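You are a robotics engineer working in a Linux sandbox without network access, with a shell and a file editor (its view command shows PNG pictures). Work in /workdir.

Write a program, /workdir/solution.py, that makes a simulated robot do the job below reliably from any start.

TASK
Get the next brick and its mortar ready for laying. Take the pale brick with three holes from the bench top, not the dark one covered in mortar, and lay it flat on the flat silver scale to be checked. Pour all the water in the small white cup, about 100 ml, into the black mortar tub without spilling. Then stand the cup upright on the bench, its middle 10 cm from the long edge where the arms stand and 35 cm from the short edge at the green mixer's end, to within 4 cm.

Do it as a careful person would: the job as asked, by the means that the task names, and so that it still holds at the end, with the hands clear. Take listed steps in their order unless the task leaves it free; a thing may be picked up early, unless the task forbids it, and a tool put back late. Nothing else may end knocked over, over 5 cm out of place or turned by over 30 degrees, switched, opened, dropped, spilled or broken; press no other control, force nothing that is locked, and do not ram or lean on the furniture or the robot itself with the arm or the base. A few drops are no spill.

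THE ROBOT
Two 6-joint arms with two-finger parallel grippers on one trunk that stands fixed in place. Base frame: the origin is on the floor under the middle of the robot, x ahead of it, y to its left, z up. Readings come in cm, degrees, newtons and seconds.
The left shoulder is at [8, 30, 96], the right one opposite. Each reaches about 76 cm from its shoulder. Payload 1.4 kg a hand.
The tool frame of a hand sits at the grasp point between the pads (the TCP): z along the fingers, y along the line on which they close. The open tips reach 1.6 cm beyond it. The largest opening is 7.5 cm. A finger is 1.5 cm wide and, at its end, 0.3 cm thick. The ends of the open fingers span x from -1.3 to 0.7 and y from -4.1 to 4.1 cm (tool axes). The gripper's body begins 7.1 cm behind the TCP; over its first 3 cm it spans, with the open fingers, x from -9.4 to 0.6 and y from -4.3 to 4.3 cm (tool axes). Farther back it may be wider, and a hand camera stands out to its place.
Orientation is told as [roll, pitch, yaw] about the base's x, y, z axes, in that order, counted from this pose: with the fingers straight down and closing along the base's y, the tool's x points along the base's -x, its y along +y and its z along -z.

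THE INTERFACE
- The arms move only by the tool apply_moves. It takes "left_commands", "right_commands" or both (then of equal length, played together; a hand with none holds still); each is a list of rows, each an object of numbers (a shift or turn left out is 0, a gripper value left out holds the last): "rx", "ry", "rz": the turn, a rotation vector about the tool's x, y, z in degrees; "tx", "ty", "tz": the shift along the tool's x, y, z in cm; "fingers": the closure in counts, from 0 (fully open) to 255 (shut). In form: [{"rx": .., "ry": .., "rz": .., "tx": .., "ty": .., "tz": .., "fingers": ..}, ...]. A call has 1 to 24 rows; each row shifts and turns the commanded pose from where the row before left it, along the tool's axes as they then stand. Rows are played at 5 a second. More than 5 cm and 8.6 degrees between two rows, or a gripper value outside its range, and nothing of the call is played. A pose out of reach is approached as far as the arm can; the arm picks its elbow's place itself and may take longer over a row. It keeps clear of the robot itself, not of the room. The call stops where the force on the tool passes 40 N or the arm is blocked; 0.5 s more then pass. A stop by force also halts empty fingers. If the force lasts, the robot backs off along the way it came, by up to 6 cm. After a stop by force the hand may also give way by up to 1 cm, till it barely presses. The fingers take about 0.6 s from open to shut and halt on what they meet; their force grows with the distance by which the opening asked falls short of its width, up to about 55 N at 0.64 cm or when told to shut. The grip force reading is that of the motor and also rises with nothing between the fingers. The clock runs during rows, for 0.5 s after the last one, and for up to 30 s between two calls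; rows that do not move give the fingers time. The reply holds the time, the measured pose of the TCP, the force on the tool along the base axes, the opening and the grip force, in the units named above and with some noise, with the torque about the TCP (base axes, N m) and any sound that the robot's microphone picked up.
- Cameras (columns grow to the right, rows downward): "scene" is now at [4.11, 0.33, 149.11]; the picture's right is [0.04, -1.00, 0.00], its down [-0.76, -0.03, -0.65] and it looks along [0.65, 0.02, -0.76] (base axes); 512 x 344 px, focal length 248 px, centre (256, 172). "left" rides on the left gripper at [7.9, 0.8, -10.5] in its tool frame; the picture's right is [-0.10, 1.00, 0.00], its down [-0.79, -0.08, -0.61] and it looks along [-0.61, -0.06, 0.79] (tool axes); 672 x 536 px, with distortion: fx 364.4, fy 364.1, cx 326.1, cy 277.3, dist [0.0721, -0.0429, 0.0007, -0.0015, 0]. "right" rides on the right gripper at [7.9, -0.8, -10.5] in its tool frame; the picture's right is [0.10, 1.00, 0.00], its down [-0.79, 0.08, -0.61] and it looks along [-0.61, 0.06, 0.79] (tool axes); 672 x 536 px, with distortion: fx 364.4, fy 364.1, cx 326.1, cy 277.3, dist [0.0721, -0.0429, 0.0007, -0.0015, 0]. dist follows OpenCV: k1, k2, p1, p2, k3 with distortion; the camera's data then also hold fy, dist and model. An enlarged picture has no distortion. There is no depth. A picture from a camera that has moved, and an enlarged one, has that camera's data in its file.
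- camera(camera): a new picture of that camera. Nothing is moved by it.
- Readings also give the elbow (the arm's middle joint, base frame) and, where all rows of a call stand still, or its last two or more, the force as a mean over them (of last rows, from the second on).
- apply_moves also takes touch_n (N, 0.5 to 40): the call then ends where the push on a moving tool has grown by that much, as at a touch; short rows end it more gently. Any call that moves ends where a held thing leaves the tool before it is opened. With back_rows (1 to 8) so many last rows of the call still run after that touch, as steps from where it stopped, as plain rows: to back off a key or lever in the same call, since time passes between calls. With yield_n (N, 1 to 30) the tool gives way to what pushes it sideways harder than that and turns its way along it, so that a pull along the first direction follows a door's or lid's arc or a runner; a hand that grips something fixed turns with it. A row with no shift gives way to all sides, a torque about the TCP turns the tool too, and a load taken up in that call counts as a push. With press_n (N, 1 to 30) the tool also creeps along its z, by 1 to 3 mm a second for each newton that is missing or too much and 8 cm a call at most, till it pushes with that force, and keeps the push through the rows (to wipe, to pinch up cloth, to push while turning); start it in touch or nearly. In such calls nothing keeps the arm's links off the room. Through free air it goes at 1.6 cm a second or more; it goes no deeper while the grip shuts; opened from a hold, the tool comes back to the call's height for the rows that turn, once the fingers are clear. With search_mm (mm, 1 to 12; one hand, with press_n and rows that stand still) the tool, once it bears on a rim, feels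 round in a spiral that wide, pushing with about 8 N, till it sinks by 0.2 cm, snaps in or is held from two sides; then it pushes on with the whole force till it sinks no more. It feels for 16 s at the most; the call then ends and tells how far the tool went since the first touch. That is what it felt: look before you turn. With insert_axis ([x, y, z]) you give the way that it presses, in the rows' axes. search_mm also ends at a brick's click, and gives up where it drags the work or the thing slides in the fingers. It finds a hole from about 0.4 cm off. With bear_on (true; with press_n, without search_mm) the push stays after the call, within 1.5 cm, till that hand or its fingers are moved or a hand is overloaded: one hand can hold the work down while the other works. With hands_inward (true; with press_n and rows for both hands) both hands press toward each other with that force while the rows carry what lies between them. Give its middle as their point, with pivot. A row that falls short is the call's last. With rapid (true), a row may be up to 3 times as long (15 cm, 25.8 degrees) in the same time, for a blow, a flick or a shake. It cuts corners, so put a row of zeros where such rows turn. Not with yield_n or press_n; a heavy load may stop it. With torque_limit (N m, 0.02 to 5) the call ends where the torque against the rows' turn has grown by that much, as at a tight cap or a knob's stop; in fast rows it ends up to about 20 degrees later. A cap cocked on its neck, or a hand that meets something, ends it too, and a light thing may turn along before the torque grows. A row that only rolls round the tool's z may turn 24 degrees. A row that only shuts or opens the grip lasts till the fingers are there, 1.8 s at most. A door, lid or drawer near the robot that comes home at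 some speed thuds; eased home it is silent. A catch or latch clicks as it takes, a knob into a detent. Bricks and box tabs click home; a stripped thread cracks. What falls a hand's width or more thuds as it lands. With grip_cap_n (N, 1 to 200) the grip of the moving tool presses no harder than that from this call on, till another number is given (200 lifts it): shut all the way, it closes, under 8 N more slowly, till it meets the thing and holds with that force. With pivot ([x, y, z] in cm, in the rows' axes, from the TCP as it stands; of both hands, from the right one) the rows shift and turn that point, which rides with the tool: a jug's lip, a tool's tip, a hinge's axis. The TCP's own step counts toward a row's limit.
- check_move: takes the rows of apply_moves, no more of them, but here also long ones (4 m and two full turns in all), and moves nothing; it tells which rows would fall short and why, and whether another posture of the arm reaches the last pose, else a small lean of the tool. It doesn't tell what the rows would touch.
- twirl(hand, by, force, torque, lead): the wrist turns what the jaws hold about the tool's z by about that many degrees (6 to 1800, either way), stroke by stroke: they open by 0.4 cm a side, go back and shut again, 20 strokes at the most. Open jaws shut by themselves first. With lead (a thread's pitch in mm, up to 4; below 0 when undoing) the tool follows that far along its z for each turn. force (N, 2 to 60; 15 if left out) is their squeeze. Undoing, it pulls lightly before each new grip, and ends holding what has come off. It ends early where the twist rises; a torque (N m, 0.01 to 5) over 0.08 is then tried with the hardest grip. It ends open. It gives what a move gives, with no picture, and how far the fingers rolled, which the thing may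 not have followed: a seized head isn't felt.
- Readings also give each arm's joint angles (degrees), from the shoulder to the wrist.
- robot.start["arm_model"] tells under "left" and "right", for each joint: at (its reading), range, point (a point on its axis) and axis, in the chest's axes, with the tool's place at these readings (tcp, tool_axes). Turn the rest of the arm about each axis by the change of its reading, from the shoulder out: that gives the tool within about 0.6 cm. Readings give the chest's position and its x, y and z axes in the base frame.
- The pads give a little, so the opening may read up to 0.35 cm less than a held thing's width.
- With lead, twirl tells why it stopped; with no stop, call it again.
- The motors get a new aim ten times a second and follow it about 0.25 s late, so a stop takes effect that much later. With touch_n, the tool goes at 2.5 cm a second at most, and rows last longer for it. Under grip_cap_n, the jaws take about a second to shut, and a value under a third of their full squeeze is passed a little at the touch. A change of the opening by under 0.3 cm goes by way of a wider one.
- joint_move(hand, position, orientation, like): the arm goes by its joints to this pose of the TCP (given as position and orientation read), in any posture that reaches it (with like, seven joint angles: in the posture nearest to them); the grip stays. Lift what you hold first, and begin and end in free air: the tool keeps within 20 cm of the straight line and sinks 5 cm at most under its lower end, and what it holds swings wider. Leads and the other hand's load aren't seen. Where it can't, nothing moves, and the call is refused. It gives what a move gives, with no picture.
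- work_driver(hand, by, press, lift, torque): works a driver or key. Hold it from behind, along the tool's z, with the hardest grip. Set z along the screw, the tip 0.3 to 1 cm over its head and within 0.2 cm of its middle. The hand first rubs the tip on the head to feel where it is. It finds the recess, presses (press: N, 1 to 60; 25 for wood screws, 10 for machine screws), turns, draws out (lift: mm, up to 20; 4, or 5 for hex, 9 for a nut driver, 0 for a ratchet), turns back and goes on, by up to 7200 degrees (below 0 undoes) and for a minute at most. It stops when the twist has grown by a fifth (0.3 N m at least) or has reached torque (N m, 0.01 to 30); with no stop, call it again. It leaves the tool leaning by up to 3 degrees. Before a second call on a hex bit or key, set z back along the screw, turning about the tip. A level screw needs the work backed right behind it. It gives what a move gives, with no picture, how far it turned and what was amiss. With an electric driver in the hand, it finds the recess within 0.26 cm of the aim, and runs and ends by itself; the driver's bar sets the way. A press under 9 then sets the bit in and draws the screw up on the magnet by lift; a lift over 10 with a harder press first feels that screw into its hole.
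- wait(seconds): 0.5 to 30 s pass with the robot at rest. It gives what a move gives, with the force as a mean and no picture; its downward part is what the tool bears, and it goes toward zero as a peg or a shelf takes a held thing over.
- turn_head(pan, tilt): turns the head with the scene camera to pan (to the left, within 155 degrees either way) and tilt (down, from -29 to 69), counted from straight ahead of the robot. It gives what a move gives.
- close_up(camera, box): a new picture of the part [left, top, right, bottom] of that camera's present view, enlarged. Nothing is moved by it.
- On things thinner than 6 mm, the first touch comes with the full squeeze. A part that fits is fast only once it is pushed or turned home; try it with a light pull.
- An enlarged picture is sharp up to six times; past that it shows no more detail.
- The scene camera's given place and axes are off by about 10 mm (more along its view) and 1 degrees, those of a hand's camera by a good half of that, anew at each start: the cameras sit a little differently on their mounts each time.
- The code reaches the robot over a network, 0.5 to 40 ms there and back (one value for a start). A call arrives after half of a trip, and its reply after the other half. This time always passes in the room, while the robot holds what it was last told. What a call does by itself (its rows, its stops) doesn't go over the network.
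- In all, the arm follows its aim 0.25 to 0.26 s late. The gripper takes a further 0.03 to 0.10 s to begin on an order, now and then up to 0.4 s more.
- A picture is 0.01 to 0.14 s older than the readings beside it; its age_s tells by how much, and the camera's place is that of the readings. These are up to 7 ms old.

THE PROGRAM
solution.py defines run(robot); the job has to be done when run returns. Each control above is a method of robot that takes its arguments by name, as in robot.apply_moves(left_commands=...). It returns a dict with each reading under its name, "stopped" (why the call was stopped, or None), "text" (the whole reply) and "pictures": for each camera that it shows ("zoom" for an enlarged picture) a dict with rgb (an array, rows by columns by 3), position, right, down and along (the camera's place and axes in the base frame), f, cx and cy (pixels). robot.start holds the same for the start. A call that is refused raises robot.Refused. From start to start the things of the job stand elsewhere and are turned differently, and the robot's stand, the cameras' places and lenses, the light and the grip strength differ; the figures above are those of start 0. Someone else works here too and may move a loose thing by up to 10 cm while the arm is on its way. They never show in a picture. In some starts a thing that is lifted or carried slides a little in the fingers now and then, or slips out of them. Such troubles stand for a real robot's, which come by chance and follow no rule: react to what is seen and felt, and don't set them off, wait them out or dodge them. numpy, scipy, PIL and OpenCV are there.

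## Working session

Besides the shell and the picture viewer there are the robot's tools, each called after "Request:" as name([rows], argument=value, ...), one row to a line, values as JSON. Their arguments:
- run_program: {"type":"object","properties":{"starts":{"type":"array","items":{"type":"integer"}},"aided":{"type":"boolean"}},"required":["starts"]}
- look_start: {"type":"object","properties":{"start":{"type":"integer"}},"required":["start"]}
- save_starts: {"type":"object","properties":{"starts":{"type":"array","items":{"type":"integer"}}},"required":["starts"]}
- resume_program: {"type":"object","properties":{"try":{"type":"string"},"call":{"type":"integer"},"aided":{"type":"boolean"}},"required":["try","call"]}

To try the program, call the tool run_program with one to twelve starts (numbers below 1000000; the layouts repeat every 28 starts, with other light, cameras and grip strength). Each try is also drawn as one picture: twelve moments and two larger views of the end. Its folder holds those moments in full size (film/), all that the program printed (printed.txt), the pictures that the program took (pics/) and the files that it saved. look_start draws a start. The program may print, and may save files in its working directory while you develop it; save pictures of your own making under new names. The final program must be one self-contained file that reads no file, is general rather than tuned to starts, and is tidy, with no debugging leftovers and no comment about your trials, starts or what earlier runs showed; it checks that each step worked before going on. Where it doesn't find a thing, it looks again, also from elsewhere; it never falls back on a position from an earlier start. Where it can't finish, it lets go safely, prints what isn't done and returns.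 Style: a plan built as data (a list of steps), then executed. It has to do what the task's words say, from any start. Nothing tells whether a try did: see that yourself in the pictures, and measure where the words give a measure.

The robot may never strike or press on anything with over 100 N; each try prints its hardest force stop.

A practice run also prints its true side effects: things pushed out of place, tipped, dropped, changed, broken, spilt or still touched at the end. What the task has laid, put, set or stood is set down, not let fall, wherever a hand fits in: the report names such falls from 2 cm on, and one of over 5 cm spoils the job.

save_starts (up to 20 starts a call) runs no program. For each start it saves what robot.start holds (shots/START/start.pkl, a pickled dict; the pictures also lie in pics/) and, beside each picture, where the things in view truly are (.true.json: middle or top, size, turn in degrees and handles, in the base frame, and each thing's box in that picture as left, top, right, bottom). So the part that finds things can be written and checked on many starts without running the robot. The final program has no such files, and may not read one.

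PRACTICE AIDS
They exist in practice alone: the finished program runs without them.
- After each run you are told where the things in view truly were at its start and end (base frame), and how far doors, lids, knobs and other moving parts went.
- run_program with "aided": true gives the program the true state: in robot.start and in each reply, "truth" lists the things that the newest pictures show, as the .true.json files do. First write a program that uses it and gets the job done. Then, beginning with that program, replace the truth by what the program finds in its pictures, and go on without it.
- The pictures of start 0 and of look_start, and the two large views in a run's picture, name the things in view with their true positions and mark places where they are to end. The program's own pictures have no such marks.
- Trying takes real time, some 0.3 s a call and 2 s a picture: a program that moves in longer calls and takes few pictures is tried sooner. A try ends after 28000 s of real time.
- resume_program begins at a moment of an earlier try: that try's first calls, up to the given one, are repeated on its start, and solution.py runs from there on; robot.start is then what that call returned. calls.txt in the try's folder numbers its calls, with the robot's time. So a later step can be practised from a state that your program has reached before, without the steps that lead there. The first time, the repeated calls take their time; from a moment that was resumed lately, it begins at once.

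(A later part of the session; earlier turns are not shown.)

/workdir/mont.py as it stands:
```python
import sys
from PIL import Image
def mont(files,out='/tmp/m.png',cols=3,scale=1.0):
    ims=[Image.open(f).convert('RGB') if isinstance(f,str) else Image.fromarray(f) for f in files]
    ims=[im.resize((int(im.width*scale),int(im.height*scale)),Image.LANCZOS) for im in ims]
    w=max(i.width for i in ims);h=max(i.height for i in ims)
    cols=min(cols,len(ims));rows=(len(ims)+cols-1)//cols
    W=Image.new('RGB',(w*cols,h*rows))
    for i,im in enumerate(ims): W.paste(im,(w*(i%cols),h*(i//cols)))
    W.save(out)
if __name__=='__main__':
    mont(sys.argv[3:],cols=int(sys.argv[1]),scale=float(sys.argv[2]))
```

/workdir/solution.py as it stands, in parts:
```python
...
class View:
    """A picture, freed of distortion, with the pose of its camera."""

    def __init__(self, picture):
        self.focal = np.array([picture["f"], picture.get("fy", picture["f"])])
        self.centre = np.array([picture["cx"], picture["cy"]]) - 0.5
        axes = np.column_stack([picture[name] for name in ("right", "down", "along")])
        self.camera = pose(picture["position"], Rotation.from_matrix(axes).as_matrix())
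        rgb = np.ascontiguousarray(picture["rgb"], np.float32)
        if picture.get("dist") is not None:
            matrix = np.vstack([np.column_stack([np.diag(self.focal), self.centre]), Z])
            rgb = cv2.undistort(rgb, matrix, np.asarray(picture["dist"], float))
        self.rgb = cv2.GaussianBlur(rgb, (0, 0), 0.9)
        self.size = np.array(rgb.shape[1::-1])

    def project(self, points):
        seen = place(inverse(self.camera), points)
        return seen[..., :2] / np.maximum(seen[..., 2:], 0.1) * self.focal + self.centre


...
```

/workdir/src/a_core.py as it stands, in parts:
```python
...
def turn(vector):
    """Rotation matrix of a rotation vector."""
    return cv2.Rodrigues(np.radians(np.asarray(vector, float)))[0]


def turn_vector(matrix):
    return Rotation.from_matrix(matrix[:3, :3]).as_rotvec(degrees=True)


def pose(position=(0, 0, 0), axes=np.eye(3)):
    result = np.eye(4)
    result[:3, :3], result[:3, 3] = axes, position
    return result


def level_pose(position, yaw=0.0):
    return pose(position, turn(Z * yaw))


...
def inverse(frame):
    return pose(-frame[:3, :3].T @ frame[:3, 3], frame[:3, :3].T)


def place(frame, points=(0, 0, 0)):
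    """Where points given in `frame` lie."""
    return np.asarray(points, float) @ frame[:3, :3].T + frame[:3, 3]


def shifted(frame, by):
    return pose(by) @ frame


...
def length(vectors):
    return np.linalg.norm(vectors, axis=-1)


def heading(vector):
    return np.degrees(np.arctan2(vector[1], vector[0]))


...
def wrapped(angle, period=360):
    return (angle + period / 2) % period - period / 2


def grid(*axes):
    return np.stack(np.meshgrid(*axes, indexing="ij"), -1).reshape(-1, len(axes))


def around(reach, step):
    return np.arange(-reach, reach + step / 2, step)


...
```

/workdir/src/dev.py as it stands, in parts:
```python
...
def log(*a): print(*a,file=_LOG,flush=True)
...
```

Request:
run_program(starts=[29,30,31,33,34,35,36,37,38,41], aided=true)

```text
start 29: the program ran to its end; ended at 30 s after 24 calls; force stops 0; side effects: none; picture: runs/006_start29/film.png
truly, at the start (base frame, cm): chipped brick middle [48.1, -49.0, 90.8], turned 99.0 degrees; kitchen scale middle [51.0, -18.2, 88.9], turned -90.0 degrees; dosing cup middle [36.6, 9.1, 92.3], turned 44.0 degrees; mortar tub middle [55.0, 1.8, 92.8], turned -90.0 degrees; bench front strip top [45.5, -28.0, 88.0], turned -90.0 degrees; top tool chest drawer middle [50.2, 11.5, 64.6], slid to 0.0 (shut 0.0, open 37.5); belt start button middle [65.4, -60.6, 94.3], slid to -0.0 (shut 0.0, open 0.4); belt stop button middle [65.4, -67.2, 94.3], slid to -0.0 (shut 0.0, open 0.4); belt direction switch middle [71.7, -60.6, 94.4], turned to -35.0 degrees (shut -35.0, open 35.0); measuring jug middle [68.0, 9.8, 95.2], turned 90.0 degrees; belt speed switch middle [71.7, -67.2, 94.4], turned to -35.0 degrees (shut -35.0, open 35.0)
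truly, at the end (base frame, cm): chipped brick middle [48.1, -49.0, 90.8], turned 99.0 degrees; kitchen scale middle [51.0, -18.2, 88.9], turned -90.0 degrees; dosing cup middle [36.6, 9.1, 92.3], turned 44.0 degrees; mortar tub middle [55.0, 1.8, 92.8], turned -90.0 degrees; bench front strip top [45.5, -28.0, 88.0], turned -90.0 degrees; gauging trowel middle [43.0, -80.5, 90.8], turned -90.0 degrees; measuring jug middle [68.0, 9.8, 95.2], turned 90.0 degrees; kitchen scale tare button middle [42.3, -24.7, 89.9], slid to -0.0 (shut 0.0, open 0.2); top tool chest drawer middle [50.2, 11.5, 64.6], slid to 0.0 (shut 0.0, open 37.5); belt start button middle [65.4, -60.6, 94.3], slid to -0.0 (shut 0.0, open 0.4); belt stop button middle [65.4, -67.2, 94.3], slid to -0.0 (shut 0.0, open 0.4)
truly, parts that move: top tool chest drawer slides from 0 (shut) to 375 (open) mm: 0 at the start, 0 to 0 on the way, 0 at the end; belt start button slides from 0 (shut) to 4 (open) mm: -0 at the start, -0 to -0 on the way, -0 at the end; belt stop button slides from 0 (shut) to 4 (open) mm: -0 at the start, -0 to -0 on the way, -0 at the end; belt direction switch turns from -35 (shut) to 35 (open) degrees: -35 at the start, -35 to -35 on the way, -35 at the end; belt speed switch turns from -35 (shut) to 35 (open) degrees: -35 at the start, -35 to -35 on the way, -35 at the end; mixer switch turns from -60 (shut) to 60 (open) degrees: -60 at the start, -60 to -60 on the way, -60 at the end; kitchen scale tare button slides from 0 (shut) to 2 (open) mm: -0 at the start, -0 to -0 on the way, -0 at the end; emergency stop slides from 0 (shut) to 7 (open) mm: 0 at the start, 0 to 0 on the way, 0 at the end

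start 30: the program ran to its end; ended at 29 s after 24 calls; force stops 0; side effects: none; picture: runs/006_start30/film.png
truly, at the start (base frame, cm): chipped brick middle [46.2, -54.2, 90.8], turned 72.0 degrees; kitchen scale middle [56.0, -30.4, 88.9], turned -90.0 degrees; dosing cup middle [42.5, -9.5, 92.3], turned -38.0 degrees; mortar tub middle [60.0, -10.4, 92.8], turned -90.0 degrees; bench front strip top [50.5, -33.0, 88.0], turned -90.0 degrees; gauging trowel middle [48.0, -85.5, 90.8], turned -90.0 degrees; top tool chest drawer middle [55.2, 6.5, 64.6], slid to 0.0 (shut 0.0, open 37.5)
truly, at the end (base frame, cm): chipped brick middle [48.8, -59.4, 90.8], turned 73.0 degrees; kitchen scale middle [56.0, -30.4, 88.9], turned -90.0 degrees; dosing cup middle [42.5, -9.5, 92.3], turned -38.0 degrees; mortar tub middle [60.0, -10.4, 92.8], turned -90.0 degrees; bench front strip top [50.5, -33.0, 88.0], turned -90.0 degrees; kitchen scale tare button middle [47.3, -36.9, 89.9], slid to -0.0 (shut 0.0, open 0.2); measuring jug middle [73.0, -2.4, 95.2], turned 90.0 degrees; gauging trowel middle [48.0, -85.5, 90.8], turned -90.0 degrees; top tool chest drawer middle [55.2, 6.5, 64.6], slid to 0.0 (shut 0.0, open 37.5)
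truly, parts that move: top tool chest drawer slides from 0 (shut) to 375 (open) mm: 0 at the start, 0 to 0 on the way, 0 at the end; mixer switch turns from -60 (shut) to 60 (open) degrees: -60 at the start, -60 to -60 on the way, -60 at the end; kitchen scale tare button slides from 0 (shut) to 2 (open) mm: -0 at the start, -0 to -0 on the way, -0 at the end; belt start button slides from 0 (shut) to 4 (open) mm: -0 at the start, -0 to -0 on the way, -0 at the end; belt stop button slides from 0 (shut) to 4 (open) mm: -0 at the start, -0 to -0 on the way, -0 at the end; belt direction switch turns from -35 (shut) to 35 (open) degrees: -35 at the start, -35 to -35 on the way, -35 at the end; belt speed switch turns from -35 (shut) to 35 (open) degrees: -35 at the start, -35 to -35 on the way, -35 at the end; emergency stop slides from 0 (shut) to 7 (open) mm: 0 at the start, 0 to 0 on the way, 0 at the end

start 31: the program ran to its end; ended at 29 s after 24 calls; force stops 0; side effects: none; picture: runs/006_start31/film.png
truly, at the start (base frame, cm): chipped brick middle [52.5, -35.3, 90.8], turned 49.0 degrees; kitchen scale middle [56.0, -13.6, 88.9], turned -90.0 degrees; dosing cup middle [40.4, 8.4, 92.3], turned -89.0 degrees; mortar tub middle [60.0, 6.4, 92.8], turned -90.0 degrees; bench front strip top [50.5, -33.0, 88.0], turned -90.0 degrees; gauging trowel middle [48.0, -85.5, 90.8], turned -90.0 degrees; belt start button middle [70.4, -65.6, 94.3], slid to -0.0 (shut 0.0, open 0.4); top tool chest drawer middle [55.2, 6.5, 64.6], slid to 0.0 (shut 0.0, open 37.5); belt stop button middle [70.4, -72.2, 94.3], slid to -0.0 (shut 0.0, open 0.4)
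truly, at the end (base frame, cm): chipped brick middle [52.5, -35.3, 90.8], turned 49.0 degrees; kitchen scale middle [56.0, -13.6, 88.9], turned -90.0 degrees; dosing cup middle [40.4, 8.4, 92.3], turned -89.0 degrees; mortar tub middle [60.0, 6.4, 92.8], turned -90.0 degrees; bench front strip top [50.5, -33.0, 88.0], turned -90.0 degrees; kitchen scale tare button middle [47.3, -20.1, 89.9], slid to -0.0 (shut 0.0, open 0.2); gauging trowel middle [48.0, -85.5, 90.8], turned -90.0 degrees; measuring jug middle [73.0, 14.4, 95.2], turned 90.0 degrees; top tool chest drawer middle [55.2, 6.5, 64.6], slid to 0.0 (shut 0.0, open 37.5)
truly, parts that move: belt start button slides from 0 (shut) to 4 (open) mm: -0 at the start, -0 to -0 on the way, -0 at the end; top tool chest drawer slides from 0 (shut) to 375 (open) mm: 0 at the start, 0 to 0 on the way, 0 at the end; belt stop button slides from 0 (shut) to 4 (open) mm: -0 at the start, -0 to -0 on the way, -0 at the end; mixer switch turns from -60 (shut) to 60 (open) degrees: -60 at the start, -60 to -60 on the way, -60 at the end; belt direction switch turns from -35 (shut) to 35 (open) degrees: -35 at the start, -35 to -35 on the way, -35 at the end; mixer paddle turns from 0 (shut) to 360 (open) degrees: -0 at the start, -0 to -0 on the way, -0 at the end; kitchen scale tare button slides from 0 (shut) to 2 (open) mm: -0 at the start, -0 to -0 on the way, -0 at the end

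start 33: the program ran to its end; ended at 30 s after 24 calls; force stops 0; side effects: none; picture: runs/006_start33/film.png
truly, at the start (base frame, cm): chipped brick middle [45.7, -30.3, 90.8], turned -87.0 degrees; kitchen scale middle [46.9, -8.6, 88.9], turned 87.0 degrees; dosing cup middle [41.1, 8.0, 92.3], turned 88.0 degrees; mortar tub middle [55.0, 11.5, 92.8], turned -90.0 degrees; bench front strip top [45.5, -28.0, 88.0], turned -90.0 degrees; top tool chest drawer middle [50.2, 11.5, 64.6], slid to 0.0 (shut 0.0, open 37.5); kitchen scale tare button middle [55.9, -2.6, 89.9], slid to -0.0 (shut 0.0, open 0.2); measuring jug middle [68.0, 19.5, 95.2], turned 90.0 degrees
truly, at the end (base frame, cm): chipped brick middle [38.7, -30.9, 90.8], turned -79.0 degrees; kitchen scale middle [46.9, -8.6, 88.9], turned 87.0 degrees; dosing cup middle [41.1, 8.0, 92.3], turned 88.0 degrees; mortar tub middle [55.0, 11.5, 92.8], turned -90.0 degrees; bench front strip top [45.5, -28.0, 88.0], turned -90.0 degrees; kitchen scale tare button middle [55.9, -2.6, 89.9], slid to -0.0 (shut 0.0, open 0.2); gauging trowel middle [43.0, -80.5, 90.8], turned -90.0 degrees; measuring jug middle [68.0, 19.5, 95.2], turned 90.0 degrees; top tool chest drawer middle [50.2, 11.5, 64.6], slid to 0.0 (shut 0.0, open 37.5); belt start button middle [65.4, -60.6, 94.3], slid to -0.0 (shut 0.0, open 0.4)
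truly, parts that move: top tool chest drawer slides from 0 (shut) to 375 (open) mm: 0 at the start, 0 to 0 on the way, 0 at the end; kitchen scale tare button slides from 0 (shut) to 2 (open) mm: -0 at the start, -0 to -0 on the way, -0 at the end; mixer switch turns from -60 (shut) to 60 (open) degrees: -60 at the start, -60 to -60 on the way, -60 at the end; mixer paddle turns from 0 (shut) to 360 (open) degrees: -0 at the start, -0 to -0 on the way, -0 at the end; belt start button slides from 0 (shut) to 4 (open) mm: -0 at the start, -0 to -0 on the way, -0 at the end; belt direction switch turns from -35 (shut) to 35 (open) degrees: -35 at the start, -35 to -35 on the way, -35 at the end

start 34: the program ran to its end; ended at 29 s after 24 calls; force stops 0; side effects: none; picture: runs/006_start34/film.png
truly, at the start (base frame, cm): chipped brick middle [51.4, -32.0, 90.8], turned 165.0 degrees; kitchen scale middle [56.0, -5.5, 88.9], turned -90.0 degrees; dosing cup middle [46.0, 19.1, 92.3], turned -132.0 degrees; mortar tub middle [60.0, 14.5, 92.8], turned -90.0 degrees; bench front strip top [50.5, -8.0, 88.0], turned -90.0 degrees; kitchen scale tare button middle [47.3, -12.0, 89.9], slid to -0.0 (shut 0.0, open 0.2); top tool chest drawer middle [55.2, 31.5, 64.6], slid to 0.0 (shut 0.0, open 37.5); belt start button middle [70.4, -40.6, 94.3], slid to -0.0 (shut 0.0, open 0.4); belt stop button middle [70.4, -47.2, 94.3], slid to -0.0 (shut 0.0, open 0.4); measuring jug middle [73.0, 22.6, 95.2], turned 90.0 degrees; second tool chest drawer middle [55.2, 31.5, 51.0], slid to 0.0 (shut 0.0, open 37.5)
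truly, at the end (base frame, cm): chipped brick middle [51.4, -32.0, 90.8], turned 165.0 degrees; kitchen scale middle [56.0, -5.5, 88.9], turned -90.0 degrees; dosing cup middle [46.0, 19.1, 92.3], turned -132.0 degrees; mortar tub middle [60.0, 14.5, 92.8], turned -90.0 degrees; bench front strip top [50.5, -8.0, 88.0], turned -90.0 degrees; gauging trowel middle [48.0, -60.5, 90.8], turned -90.0 degrees; measuring jug middle [73.0, 22.6, 95.2], turned 90.0 degrees; kitchen scale tare button middle [47.3, -12.0, 89.9], slid to -0.0 (shut 0.0, open 0.2); top tool chest drawer middle [55.2, 31.5, 64.6], slid to 0.0 (shut 0.0, open 37.5)
truly, parts that move: kitchen scale tare button slides from 0 (shut) to 2 (open) mm: -0 at the start, -0 to -0 on the way, -0 at the end; top tool chest drawer slides from 0 (shut) to 375 (open) mm: 0 at the start, 0 to 0 on the way, 0 at the end; belt start button slides from 0 (shut) to 4 (open) mm: -0 at the start, -0 to -0 on the way, -0 at the end; belt stop button slides from 0 (shut) to 4 (open) mm: -0 at the start, -0 to -0 on the way, -0 at the end; second tool chest drawer slides from 0 (shut) to 375 (open) mm: 0 at the start, 0 to 0 on the way, 0 at the end; belt direction switch turns from -35 (shut) to 35 (open) degrees: -35 at the start, -35 to -35 on the way, -35 at the end; belt speed switch turns from -35 (shut) to 35 (open) degrees: -35 at the start, -35 to -35 on the way, -35 at the end; emergency stop slides from 0 (shut) to 7 (open) mm: 0 at the start, 0 to 0 on the way, 0 at the end

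start 35: the program ran to its end; ended at 29 s after 24 calls; force stops 0; side effects: none; picture: runs/006_start35/film.png
truly, at the start (base frame, cm): chipped brick middle [56.5, -50.3, 90.8], turned 82.0 degrees; kitchen scale middle [56.0, -20.1, 88.9], turned -90.0 degrees; dosing cup middle [41.2, 1.3, 92.3], turned 94.0 degrees; mortar tub middle [56.2, 1.2, 92.8], turned -99.0 degrees; bench front strip top [50.5, -28.0, 88.0], turned -90.0 degrees; gauging trowel middle [48.0, -80.5, 90.8], turned -90.0 degrees; top tool chest drawer middle [55.2, 11.5, 64.6], slid to 0.0 (shut 0.0, open 37.5); belt start button middle [70.4, -60.6, 94.3], slid to -0.0 (shut 0.0, open 0.4); belt stop button middle [70.4, -67.2, 94.3], slid to -0.0 (shut 0.0, open 0.4)
truly, at the end (base frame, cm): chipped brick middle [56.5, -50.3, 90.8], turned 82.0 degrees; kitchen scale middle [56.0, -20.1, 88.9], turned -90.0 degrees; dosing cup middle [41.2, 1.3, 92.3], turned 94.0 degrees; mortar tub middle [56.2, 1.2, 92.8], turned -99.0 degrees; bench front strip top [50.5, -28.0, 88.0], turned -90.0 degrees; kitchen scale tare button middle [47.3, -26.6, 89.9], slid to -0.0 (shut 0.0, open 0.2); gauging trowel middle [48.0, -80.5, 90.8], turned -90.0 degrees; measuring jug middle [73.0, 8.0, 95.2], turned 90.0 degrees; top tool chest drawer middle [55.2, 11.5, 64.6], slid to 0.0 (shut 0.0, open 37.5)
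truly, parts that move: top tool chest drawer slides from 0 (shut) to 375 (open) mm: 0 at the start, 0 to 0 on the way, 0 at the end; belt start button slides from 0 (shut) to 4 (open) mm: -0 at the start, -0 to -0 on the way, -0 at the end; belt stop button slides from 0 (shut) to 4 (open) mm: -0 at the start, -0 to -0 on the way, -0 at the end; mixer switch turns from -60 (shut) to 60 (open) degrees: -60 at the start, -60 to -60 on the way, -60 at the end; kitchen scale tare button slides from 0 (shut) to 2 (open) mm: -0 at the start, -0 to -0 on the way, -0 at the end; belt direction switch turns from -35 (shut) to 35 (open) degrees: -35 at the start, -35 to -35 on the way, -35 at the end; belt speed switch turns from -35 (shut) to 35 (open) degrees: -35 at the start, -35 to -35 on the way, -35 at the end; emergency stop slides from 0 (shut) to 7 (open) mm: 0 at the start, 0 to 0 on the way, 0 at the end

start 36: the program ran to its end; ended at 28 s after 24 calls; force stops 0; side effects: none; picture: runs/006_start36/film.png
truly, at the start (base frame, cm): chipped brick middle [47.2, -46.7, 90.8], turned -106.0 degrees; kitchen scale middle [56.0, -18.9, 88.9], turned -90.0 degrees; dosing cup middle [46.6, 0.2, 92.3], turned -74.0 degrees; mortar tub middle [60.0, 1.1, 92.8], turned -90.0 degrees; bench front strip top [50.5, -23.0, 88.0], turned -90.0 degrees; gauging trowel middle [48.0, -75.5, 90.8], turned -90.0 degrees; top tool chest drawer middle [55.2, 16.5, 64.6], slid to 0.0 (shut 0.0, open 37.5)
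truly, at the end (base frame, cm): chipped brick middle [47.2, -46.7, 90.8], turned -106.0 degrees; kitchen scale middle [56.0, -18.9, 88.9], turned -90.0 degrees; dosing cup middle [46.6, 0.2, 92.3], turned -74.0 degrees; mortar tub middle [60.0, 1.1, 92.8], turned -90.0 degrees; bench front strip top [50.5, -23.0, 88.0], turned -90.0 degrees; kitchen scale tare button middle [47.3, -25.4, 89.9], slid to -0.0 (shut 0.0, open 0.2); gauging trowel middle [48.0, -75.5, 90.8], turned -90.0 degrees; measuring jug middle [73.0, 9.2, 95.2], turned 90.0 degrees; top tool chest drawer middle [55.2, 16.5, 64.6], slid to 0.0 (shut 0.0, open 37.5)
truly, parts that move: top tool chest drawer slides from 0 (shut) to 375 (open) mm: 0 at the start, 0 to 0 on the way, 0 at the end; kitchen scale tare button slides from 0 (shut) to 2 (open) mm: -0 at the start, -0 to -0 on the way, -0 at the end; belt direction switch turns from -35 (shut) to 35 (open) degrees: -35 at the start, -35 to -35 on the way, -35 at the end; belt speed switch turns from -35 (shut) to 35 (open) degrees: -35 at the start, -35 to -35 on the way, -35 at the end; emergency stop slides from 0 (shut) to 7 (open) mm: 0 at the start, 0 to 0 on the way, 0 at the end; belt start button slides from 0 (shut) to 4 (open) mm: -0 at the start, -0 to -0 on the way, -0 at the end; belt stop button slides from 0 (shut) to 4 (open) mm: -0 at the start, -0 to -0 on the way, -0 at the end; feed power switch turns from 0 (shut) to 90 (open) degrees: 90 at the start, 90 to 90 on the way, 90 at the end

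start 37: the program ran to its end; ended at 30 s after 24 calls; force stops 0; side effects: none; picture: runs/006_start37/film.png
truly, at the start (base frame, cm): chipped brick middle [58.0, -41.6, 90.8], turned 52.0 degrees; kitchen scale middle [50.3, -15.1, 88.9], turned 76.0 degrees; dosing cup middle [43.2, 11.3, 92.3], turned -159.0 degrees; mortar tub middle [60.0, 7.0, 92.8], turned -90.0 degrees; bench front strip top [50.5, -18.0, 88.0], turned -90.0 degrees; gauging trowel middle [48.0, -70.5, 90.8], turned -90.0 degrees; top tool chest drawer middle [55.2, 21.5, 64.6], slid to 0.0 (shut 0.0, open 37.5); wire brush middle [66.5, -76.0, 90.0], turned -90.0 degrees
truly, at the end (base frame, cm): chipped brick middle [58.0, -41.6, 90.8], turned 52.0 degrees; kitchen scale middle [50.3, -15.1, 88.9], turned 76.0 degrees; dosing cup middle [43.2, 11.3, 92.3], turned -159.0 degrees; mortar tub middle [60.0, 7.0, 92.8], turned -90.0 degrees; bench front strip top [50.5, -18.0, 88.0], turned -90.0 degrees; gauging trowel middle [48.0, -70.5, 90.8], turned -90.0 degrees; kitchen scale tare button middle [60.3, -11.0, 89.9], slid to -0.0 (shut 0.0, open 0.2); measuring jug middle [73.0, 15.1, 95.2], turned 90.0 degrees; top tool chest drawer middle [55.2, 21.5, 64.6], slid to 0.0 (shut 0.0, open 37.5)
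truly, parts that move: top tool chest drawer slides from 0 (shut) to 375 (open) mm: 0 at the start, 0 to 0 on the way, 0 at the end; belt direction switch turns from -35 (shut) to 35 (open) degrees: -35 at the start, -35 to -35 on the way, -35 at the end; belt speed switch turns from -35 (shut) to 35 (open) degrees: -35 at the start, -35 to -35 on the way, -35 at the end; kitchen scale tare button slides from 0 (shut) to 2 (open) mm: -0 at the start, -0 to -0 on the way, -0 at the end; emergency stop slides from 0 (shut) to 7 (open) mm: 0 at the start, 0 to 0 on the way, 0 at the end; feed power switch turns from 0 (shut) to 90 (open) degrees: 90 at the start, 90 to 90 on the way, 90 at the end; belt start button slides from 0 (shut) to 4 (open) mm: -0 at the start, -0 to -0 on the way, -0 at the end; belt stop button slides from 0 (shut) to 4 (open) mm: -0 at the start, -0 to -0 on the way, -0 at the end

start 38: the program ran to its end; ended at 31 s after 24 calls; force stops 0; side effects: none; picture: runs/006_start38/film.png
truly, at the start (base frame, cm): chipped brick middle [46.0, -33.5, 90.8], turned -160.0 degrees; kitchen scale middle [54.3, -12.0, 88.9], turned -90.0 degrees; dosing cup middle [40.6, 5.8, 92.3], turned -160.0 degrees; mortar tub middle [58.3, 8.0, 92.8], turned -90.0 degrees; bench front strip top [45.5, -28.0, 88.0], turned -90.0 degrees; gauging trowel middle [43.0, -80.5, 90.8], turned -90.0 degrees; top tool chest drawer middle [50.2, 11.5, 64.6], slid to 0.0 (shut 0.0, open 37.5); belt start button middle [65.4, -60.6, 94.3], slid to -0.0 (shut 0.0, open 0.4); measuring jug middle [71.3, 16.0, 95.2], turned 90.0 degrees; belt stop button middle [65.4, -67.2, 94.3], slid to -0.0 (shut 0.0, open 0.4)
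truly, at the end (base frame, cm): chipped brick middle [46.0, -33.5, 90.8], turned -160.0 degrees; kitchen scale middle [54.3, -12.0, 88.9], turned -90.0 degrees; dosing cup middle [40.6, 5.8, 92.3], turned -160.0 degrees; mortar tub middle [58.3, 8.0, 92.8], turned -90.0 degrees; bench front strip top [45.5, -28.0, 88.0], turned -90.0 degrees; kitchen scale tare button middle [45.6, -18.5, 89.9], slid to -0.0 (shut 0.0, open 0.2); gauging trowel middle [43.0, -80.5, 90.8], turned -90.0 degrees; measuring jug middle [71.3, 16.0, 95.2], turned 90.0 degrees; top tool chest drawer middle [50.2, 11.5, 64.6], slid to 0.0 (shut 0.0, open 37.5); belt start button middle [65.4, -60.6, 94.3], slid to -0.0 (shut 0.0, open 0.4); belt stop button middle [65.4, -67.2, 94.3], slid to -0.0 (shut 0.0, open 0.4)
truly, parts that move: top tool chest drawer slides from 0 (shut) to 375 (open) mm: 0 at the start, 0 to 0 on the way, 0 at the end; belt start button slides from 0 (shut) to 4 (open) mm: -0 at the start, -0 to -0 on the way, -0 at the end; belt stop button slides from 0 (shut) to 4 (open) mm: -0 at the start, -0 to -0 on the way, -0 at the end; mixer switch turns from -60 (shut) to 60 (open) degrees: -60 at the start, -60 to -60 on the way, -60 at the end; belt direction switch turns from -35 (shut) to 35 (open) degrees: -35 at the start, -35 to -35 on the way, -35 at the end; belt speed switch turns from -35 (shut) to 35 (open) degrees: -35 at the start, -35 to -35 on the way, -35 at the end; kitchen scale tare button slides from 0 (shut) to 2 (open) mm: -0 at the start, -0 to -0 on the way, -0 at the end; emergency stop slides from 0 (shut) to 7 (open) mm: 0 at the start, 0 to 0 on the way, 0 at the end

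start 41: the program ran to its end; ended at 30 s after 24 calls; force stops 0; side effects: none; picture: runs/006_start41/film.png
truly, at the start (base frame, cm): chipped brick middle [51.6, -47.1, 90.8], turned 3.0 degrees; kitchen scale middle [56.0, -23.5, 88.9], turned -90.0 degrees; dosing cup middle [44.5, -3.9, 92.3], turned 52.0 degrees; mortar tub middle [60.0, -3.5, 92.8], turned -90.0 degrees; bench front strip top [50.5, -33.0, 88.0], turned -90.0 degrees; gauging trowel middle [48.0, -85.5, 90.8], turned -90.0 degrees; top tool chest drawer middle [55.2, 6.5, 64.6], slid to 0.0 (shut 0.0, open 37.5); belt start button middle [70.4, -65.6, 94.3], slid to -0.0 (shut 0.0, open 0.4)
truly, at the end (base frame, cm): chipped brick middle [51.6, -47.1, 90.8], turned 3.0 degrees; kitchen scale middle [56.0, -23.5, 88.9], turned -90.0 degrees; dosing cup middle [44.5, -3.9, 92.3], turned 52.0 degrees; mortar tub middle [60.0, -3.5, 92.8], turned -90.0 degrees; bench front strip top [50.5, -33.0, 88.0], turned -90.0 degrees; kitchen scale tare button middle [47.3, -30.0, 89.9], slid to -0.0 (shut 0.0, open 0.2); measuring jug middle [73.0, 4.5, 95.2], turned 90.0 degrees; top tool chest drawer middle [55.2, 6.5, 64.6], slid to 0.0 (shut 0.0, open 37.5); gauging trowel middle [48.0, -85.5, 90.8], turned -90.0 degrees
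truly, parts that move: top tool chest drawer slides from 0 (shut) to 375 (open) mm: 0 at the start, 0 to 0 on the way, 0 at the end; belt start button slides from 0 (shut) to 4 (open) mm: -0 at the start, -0 to -0 on the way, -0 at the end; mixer switch turns from -60 (shut) to 60 (open) degrees: -60 at the start, -60 to -60 on the way, -60 at the end; kitchen scale tare button slides from 0 (shut) to 2 (open) mm: -0 at the start, -0 to -0 on the way, -0 at the end; belt stop button slides from 0 (shut) to 4 (open) mm: -0 at the start, -0 to -0 on the way, -0 at the end; belt direction switch turns from -35 (shut) to 35 (open) degrees: -35 at the start, -35 to -35 on the way, -35 at the end; belt speed switch turns from -35 (shut) to 35 (open) degrees: -35 at the start, -35 to -35 on the way, -35 at the end; emergency stop slides from 0 (shut) to 7 (open) mm: 0 at the start, 0 to 0 on the way, 0 at the end
```

```bash
cd /workdir; cat > src/c_view.py <<'E'
# ------------------------------------------------------------------------- shapes of the things
# An outline is an array of short strokes, each a pair of points in the thing's own frame. It
# holds the edges that can be seen from `eye`, a point in that frame.

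BENCH_HEIGHT, BENCH_THICKNESS = 88.0, 4.0
BRICK = np.array([19.0, 8.9, 5.7])
HOLE_RADIUS, HOLE_PITCH = 1.6, 5.2
SCALE = np.array([23.0, 20.0, 1.8])
BUTTON, BUTTON_RADIUS = np.array([-8.7, -6.5, 2.0]), 0.95
DISPLAY, DISPLAY_SIZE = np.array([-8.7, 0.0, 1.8]), (2.6, 6.2)
Cone = namedtuple("Cone", "foot rim height")
CUP, TUB = Cone(2.55, 3.2, 8.5), Cone(6.5, 8.0, 9.5)


def strokes(points):
    """A stroke in the middle of each leg of a line through these points."""
    points = np.asarray(points, float)
    middles, legs = (points[1:] + points[:-1]) / 2, np.diff(points, axis=0)
    return np.stack([middles, middles + 0.05 * legs / length(legs)[:, None]], 1)


def line(a, b, count):
    return strokes(np.linspace(a, b, count + 1))


def ring(radius, angles):
    angles = np.radians(angles)
    return radius * np.stack([np.cos(angles), np.sin(angles), 0 * angles], -1)


def arc(centre, radius, count, start=0.0, sweep=360.0):
    angles = start + sweep * (np.arange(count) + 0.5) / count
    points = ring(radius, angles) + centre
    return np.stack([points, points + ring(0.05, angles + 90)], 1)


def corners(size, centre=(0, 0, 0)):
    return np.array([(1, 1, 0), (-1, 1, 0), (-1, -1, 0), (1, -1, 0)]) * (size[0] / 2, size[1] / 2, 0) + centre


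def rectangle(centre, size, spacing, inset=0.0):
    """The four sides, each short of the corners by `inset`."""
    ends, sides = corners(size, centre), []
    for a, b in zip(ends, np.roll(ends, -1, 0)):
        cut = (b - a) * inset / length(b - a)
        sides.append(line(a + cut, b - cut, max(2, round(length(b - a - 2 * cut) / spacing))))
    return sides


def brick_outline(eye):
    top = Z * BRICK[2]
    parts = [arc(top + X * HOLE_PITCH * hole, HOLE_RADIUS, 24) for hole in (-1, 0, 1)]
    parts += rectangle(top, BRICK, 1.2, 0.4)
    for side, outward in zip(rectangle(Z * 0, BRICK, 1.5, 0.4), (Y, -X, -Y, X)):
        if (eye - side[0, 0]) @ outward > 0.15 * length(eye):
            parts.append(side)
    return np.vstack(parts)


def scale_outline(eye):
    return np.vstack([*rectangle(Z * SCALE[2], SCALE, 1.2, 2.5), arc(BUTTON, BUTTON_RADIUS, 14),
                      *rectangle(DISPLAY, DISPLAY_SIZE, 1.0, 0.2)])


def cone_outline(cone, eye):
    radius_at_eye = cone.foot + (cone.rim - cone.foot) * eye[2] / cone.height
    half = np.degrees(np.arccos(min(radius_at_eye / length(eye[:2]), 0.95)))
    first = heading(eye) - half
    flanks = [line(ring(cone.foot, angle), ring(cone.rim, angle) + Z * cone.height, 14)
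              for angle in (first, first + 2 * half)]
    return np.vstack([arc(Z * cone.height, cone.rim, 40), arc(Z * 0, cone.foot, 14, first, 2 * half), *flanks])


def cup_outline(eye):
    return cone_outline(CUP, eye)


def tub_outline(eye):
    return cone_outline(TUB, eye)


def corner_outline(eye):
    """The bench's front corner at the mixer's end; the top lies toward +x and -y."""
    below = -Z * BENCH_THICKNESS
    return np.vstack([line(X * 0.5, X * 26, 40), line(-Y * 0.5, -Y * 42, 30),
                      line(below, below - Y * 42, 30), line(Z * 0, below, 6)])


# ---------------------------------------------------------------------------------- pictures

class View:
    """A picture, freed of distortion, with the pose of its camera."""

    def __init__(self, picture):
        self.focal = np.array([picture["f"], picture.get("fy", picture["f"])])
        self.centre = np.array([picture["cx"], picture["cy"]]) - 0.5
        axes = np.column_stack([picture[name] for name in ("right", "down", "along")])
        self.camera = pose(picture["position"], Rotation.from_matrix(axes).as_matrix())
        rgb = np.ascontiguousarray(picture["rgb"], np.float32)
        if picture.get("dist") is not None:
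            matrix = np.vstack([np.column_stack([np.diag(self.focal), self.centre]), Z])
            rgb = cv2.undistort(rgb, matrix, np.asarray(picture["dist"], float))
        self.rgb = cv2.GaussianBlur(rgb, (0, 0), 0.9)
        self.size = np.array(rgb.shape[1::-1])
        self.clear = np.pad(np.ones(self.size[::-1] - 6, np.uint8), 3)
        # Slopes of log brightness and of two colour ratios do not depend on light or colour cast.
        red, green, blue = np.moveaxis(np.log(self.rgb + 25), -1, 0)
        tones = np.dstack([(red + green + blue) / 3, 1.5 * (red - blue), 1.5 * (red - green)])
        self.slopes = [cv2.Sobel(tones, cv2.CV_32F, *order, scale=1 / 8) for order in ((1, 0), (0, 1))]

    def project(self, points):
        seen = place(inverse(self.camera), points)
        return seen[..., :2] / np.maximum(seen[..., 2:], 0.1) * self.focal + self.centre

    def magnification(self, points):
        """Pixels per cm at these points."""
        return self.focal[0] / np.maximum(place(inverse(self.camera), points)[..., 2], 1)

    def hide(self, centres, radii):
        """Leave out of all matching what these spheres cover."""
        for pixel, radius in zip(self.project(centres), radii * self.magnification(centres)):
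            cv2.circle(self.clear, tuple(map(int, pixel)), int(radius), 0, -1)

    def pick(self, image, pixels):
        column, row = np.moveaxis(np.clip(np.rint(pixels).astype(int), 0, self.size - 1), -1, 0)
        return image[row, column]

    def colours(self, points):
        """The colours at those of these points that are in sight."""
        pixels = self.project(points)
        return self.pick(self.rgb, pixels[self.pick(self.clear, pixels) > 0])

    def drawn(self, outline):
        """Pixels and normals of an outline that is given in the base frame."""
        pixels = self.project(outline)
        along = pixels[..., 1, :] - pixels[..., 0, :]
        along /= length(along)[..., None] + 1e-9
        return pixels[..., 0, :], along[..., ::-1] * (1, -1)

    def grain(self, blur):
        """The direction of the edges around each pixel, as a vector of the doubled angle."""
        sx, sy = self.slopes
        tensor = np.dstack([(sx * sx - sy * sy).sum(2), (2 * sx * sy).sum(2), (sx * sx + sy * sy).sum(2)])
        tensor = cv2.GaussianBlur(tensor, (0, 0), blur)
        return tensor[..., :2] / (tensor[..., 2:] + 0.02**2)

    def agreement(self, grain, outline):
        """How well the picture's edges run along the outline (or each of many), up to 1."""
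        pixels, normals = self.drawn(outline)
        nx, ny = np.moveaxis(normals, -1, 0)
        found, clear = self.pick(grain, pixels), self.pick(self.clear, pixels)
        votes = (found[..., 0] * (nx * nx - ny * ny) + found[..., 1] * 2 * nx * ny) * clear
        return votes.sum(-1) / np.maximum(clear.sum(-1), 0.6 * clear.shape[-1])

    def outline(self, shape, frame):
        return shape(place(inverse(frame) @ self.camera))

    def search(self, shape, guesses, shifts, step, keep=4):
        """The best distinct poses among all the guesses with all the shifts, a grid of this step."""
        grain = self.grain(max(1.0, 0.4 * step * self.magnification(place(guesses[0]))))
        scores = np.array([self.agreement(grain, place(guess, self.outline(shape, guess)) + shifts[:, None, None])
                           for guess in guesses])
        best = []
        for _ in range(keep):
            guess, shift = np.unravel_index(scores.argmax(), scores.shape)
            best.append(shifted(guesses[guess], shifts[shift]))
            alike = [length(turn_vector(inverse(guesses[guess]) @ other)) < 40 for other in guesses]
            scores[np.ix_(alike, length(shifts - shifts[shift]) < 2.5 * step)] = -1
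        return best

    def edges(self, pixels, normals, reach):
        """The clearest edge within `reach` pixels along each normal, and a weight for it."""
        offsets = around(reach, reach / 16)
        spots = (pixels[:, None] + offsets[:, None] * normals[:, None]).astype(np.float32)
        sx, sy = (cv2.remap(slope, spots, None, cv2.INTER_CUBIC) for slope in self.slopes)
        nx, ny = normals.T[:, :, None, None]
        strength = np.maximum(length(sx * nx + sy * ny) - length(sy * nx - sx * ny), 0)
        strength *= np.exp(-0.5 * (offsets / reach) ** 2)
        peak, top = strength.argmax(1), strength.max(1)
        weights = top / (top + 0.02) * self.pick(self.clear, pixels) * (abs(offsets[peak]) < 0.99 * reach)
        return pixels + offsets[peak, None] * normals, weights

    def fit(self, shape, frame, slack, step):
        """Draw a pose onto the picture's edges; returns it with its agreement.

        `slack` tells how freely it may shift along and turn about its own three axes.
        """
        def moved(values):
            change = values * slack
            return frame @ pose(change[:3], turn(change[3:]))

        values, slack = np.zeros(6), np.array(slack, float)
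        for reach in np.geomspace(max(4.0, step * self.magnification(place(frame))), 2.5, 5):
            outline = self.outline(shape, moved(values))
            pixels, normals = self.drawn(place(moved(values), outline))
            targets, weights = self.edges(pixels, normals, reach)

            def misfit(trial):
                gaps = self.project(place(moved(trial), outline[:, 0])) - targets
                gaps = (gaps * normals).sum(1)
                return np.append(weights * gaps / np.sqrt(1 + (2 * gaps / reach) ** 2), 2 * trial)

            values = least_squares(misfit, values, method="lm", max_nfev=60).x
        result = moved(values)
        return result, self.agreement(self.grain(1.0), place(result, self.outline(shape, result)))


E
cat > off.py <<'E'
import pickle,glob,types,time,sys,os
import numpy as np
from mont import mont
src=''.join(open(f).read() for f in sorted(glob.glob('/workdir/src/[a-z]_*.py')))
exec(src)
np.set_printoptions(precision=2,suppress=True,linewidth=220)
def datasets(pat='runs/*/data.pkl'):
    for f in sorted(glob.glob('/workdir/'+pat)):
        yield f.split('/')[-2],pickle.load(open(f,'rb'))
NAMES=dict(brick='chipped brick',scale='kitchen scale',cup='dosing cup',tub='mortar tub')
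def tpose(tr,name):
    if name=='corner':
        t=[t for t in tr if t['name']=='bench front strip'][0];return level_pose(np.array(t['top'])+(-13,83,0))
    t=[t for t in tr if t['name']==NAMES[name]]
    if not t: return None
    t=t[0];return level_pose([*t['centre'][:2],t['foot_top_z'][0]],t['yaw']+(90 if name=='scale' else 0))
def overlay(v,items,base=None):
    im=np.clip(v.rgb,0,255).astype(np.uint8).copy()
    im[v.clear==0]=im[v.clear==0]//2+np.array([0,0,60],np.uint8)
    for shape,T in items:
        for p in v.project(place(T,v.outline(shape,T)[:,0])):
            if np.abs(p).max()<3000: cv2.circle(im,tuple(int(round(x*16)) for x in p),16,(255,0,0),-1,cv2.LINE_AA,4)
    return im
E
cat > t1.py <<'E'
from off import *
SH=dict(brick=(brick_outline,np.arange(0,180,10),0.7),scale=(scale_outline,np.arange(0,360,6),1.0),cup=(cup_outline,[0],0.6),tub=(tub_outline,[0],1.0))
ims=[]
for name,d in datasets():
    tiles=[x for x in d['D'] if x['tag']=='tile'];V=[View(x['pic']) for x in tiles];out=name[4:];items=[[],[],[]];t0=time.time()
    for k,(shape,yaws,step) in SH.items():
        res=[]
        for i,(v,y) in enumerate(zip(V,(-45,-15,15))):
            for g in v.search(shape,[level_pose((51,y,88),a) for a in yaws],grid(around(20,step),around(20,step),[0]),step,3):
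                T,s=v.fit(shape,g,(2,2,1.5,0,0,10),step);res.append((s,T,i))
        res.sort(key=lambda r:-r[0]);s,T,i=res[0];tt=tpose(tiles[0]['truth'],k);items[i].append((shape,T))
        other=max(r[0] for r in res if length(place(r[1])-place(T))>4)
        out+=f" | {k} {s:.2f}/{other:.2f} {(place(T)-place(tt)).round(1)}"+(f" {wrapped(heading(T[:,0])-heading(tt[:,0]),180 if k=='brick' else 360):.1f}" if len(yaws)>1 else '')
    x=[x for x in d['D'] if x['tag']=='corner'][0];v=View(x['pic'])
    res=sorted([v.fit(corner_outline,g,(2,2,0,0,0,5),1)[::-1] for g in v.search(corner_outline,[level_pose((36,62,88),a) for a in around(6,3)],grid(around(14,1),around(28,1),[0]),1)],key=lambda r:-r[0])
    s,T=res[0];out+=f" | corner {s:.2f}/{res[1][0]:.2f} {(place(T)-place(tpose(d['start']['truth'],'corner'))).round(1)} {heading(T[:,0]):.1f}"
    print(out,'%.0fs'%(time.time()-t0))
    if len(ims)<4: ims+=[overlay(a,b) for a,b in zip(V,items)]+[overlay(v,[(corner_outline,T)])]
mont(ims,cols=2,scale=1.4)
E
python3 t1.py
```

```text
start28 | brick 0.87/0.52 [-1.7  0.8  1.6] 1.7 | scale 0.94/0.35 [-1.3  0.2  0.4] 1.6 | cup 0.92/0.33 [-2.8 -0.2  2. ] | tub 0.96/0.35 [-2.9  0.2  1.4] | corner 0.89/0.88 [-0.9 -1.1  0. ] 1.5 20s
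start29 | brick 0.85/0.55 [-2.1  0.5  0.1] -1.1 | scale 0.97/0.49 [-0.9 -0.  -0.8] -0.7 | cup 0.92/0.35 [-1.4  0.2  1.3] | tub 0.96/0.35 [-1.9  0.   0.9] | corner 0.89/0.89 [-0.2 -0.6  0. ] -1.0 20s
start30 | brick 0.83/0.48 [-2.2 -0.1  1.6] -0.4 | scale 0.86/0.39 [-0.9 -1.4 -0. ] -0.7 | cup 0.92/0.39 [-1.2 -0.8  1.2] | tub 0.93/0.38 [-1.5 -1.1  0.7] | corner 0.89/0.89 [ 1.3 -1.4  0. ] -1.0 19s
start31 | brick 0.85/0.51 [-0.2 -2.1  1. ] 1.9 | scale 0.96/0.45 [ 0.4 -2.6 -0.3] 0.7 | cup 0.88/0.41 [-0.6 -2.7  1. ] | tub 0.95/0.45 [-0.7 -2.5  0.4] | corner 0.89/0.88 [ 2.4 -2.   0. ] 0.5 27s
start33 | brick 0.87/0.53 [-0.1  1.4  0.3] 0.1 | scale 0.95/0.47 [ 0.6  0.9 -0.9] 0.3 | cup 0.90/0.34 [-0.4  0.8  0.8] | tub 0.89/0.40 [-0.6  0.8  0.3] | corner 0.87/0.87 [-0.1  0.4  0. ] 0.2 23s
start34 | brick 0.87/0.57 [0.6 1.1 1.7] 0.3 | scale 0.92/0.35 [1.9 0.6 0.4] 0.0 | cup 0.89/0.50 [1.1 0.4 1.9] | tub 0.95/0.46 [0.6 0.3 2.3] | corner 0.91/0.63 [2.2 3.9 0. ] -0.2 25s
start35 | brick 0.84/0.51 [-1.3 -0.7 -0.9] -1.5 | scale 0.94/0.39 [ 0.3 -1.5 -1.7] -1.2 | cup 0.92/0.33 [-0.3 -1.1  0.4] | tub 0.90/0.38 [-0.5 -1.4 -0. ] | corner 0.89/0.69 [ 1.6 -1.2  0. ] -1.5 26s
start36 | brick 0.87/0.46 [-1.9  0.3  0.9] -0.5 | scale 0.93/0.38 [-0.8 -0.4 -0.2] -0.4 | cup 0.93/0.37 [-1.9 -0.2  1.8] | tub 0.87/0.36 [-1.7 -0.3  0.9] | corner 0.91/0.91 [ 0.3 -0.9  0. ] -0.6 29s
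start37 | brick 0.87/0.54 [-0.9  1.6 -0.5] -1.0 | scale 0.96/0.39 [ 0.4  1.  -1.4] -1.2 | cup 0.87/0.36 [-0.2  0.8  0.4] | tub 0.95/0.43 [-0.7  0.7  0.2] | corner 0.90/0.90 [-0.1  0.4  0. ] -0.5 26s
start38 | brick 0.86/0.56 [-2.1 -0.3 -0.1] -0.1 | scale 0.97/0.43 [-0.9 -0.9 -1.5] -0.6 | cup 0.91/0.35 [-1.9 -0.7  0.7] | tub 0.96/0.34 [-2.2 -1.   0.1] | corner 0.88/0.88 [ 0.1 -2.3  0. ] -1.1 25s
start41 | brick 0.81/0.47 [ 0.  -2.   3.1] 0.4 | scale 0.92/0.34 [-0.2 -2.1  2.5] 0.8 | cup 0.89/0.45 [-0.7 -2.1  2.5] | tub 0.88/0.40 [-1.3 -1.8  2.8] | corner 0.89/0.88 [ 2.8 -0.8  0. ] 1.2 25s
```

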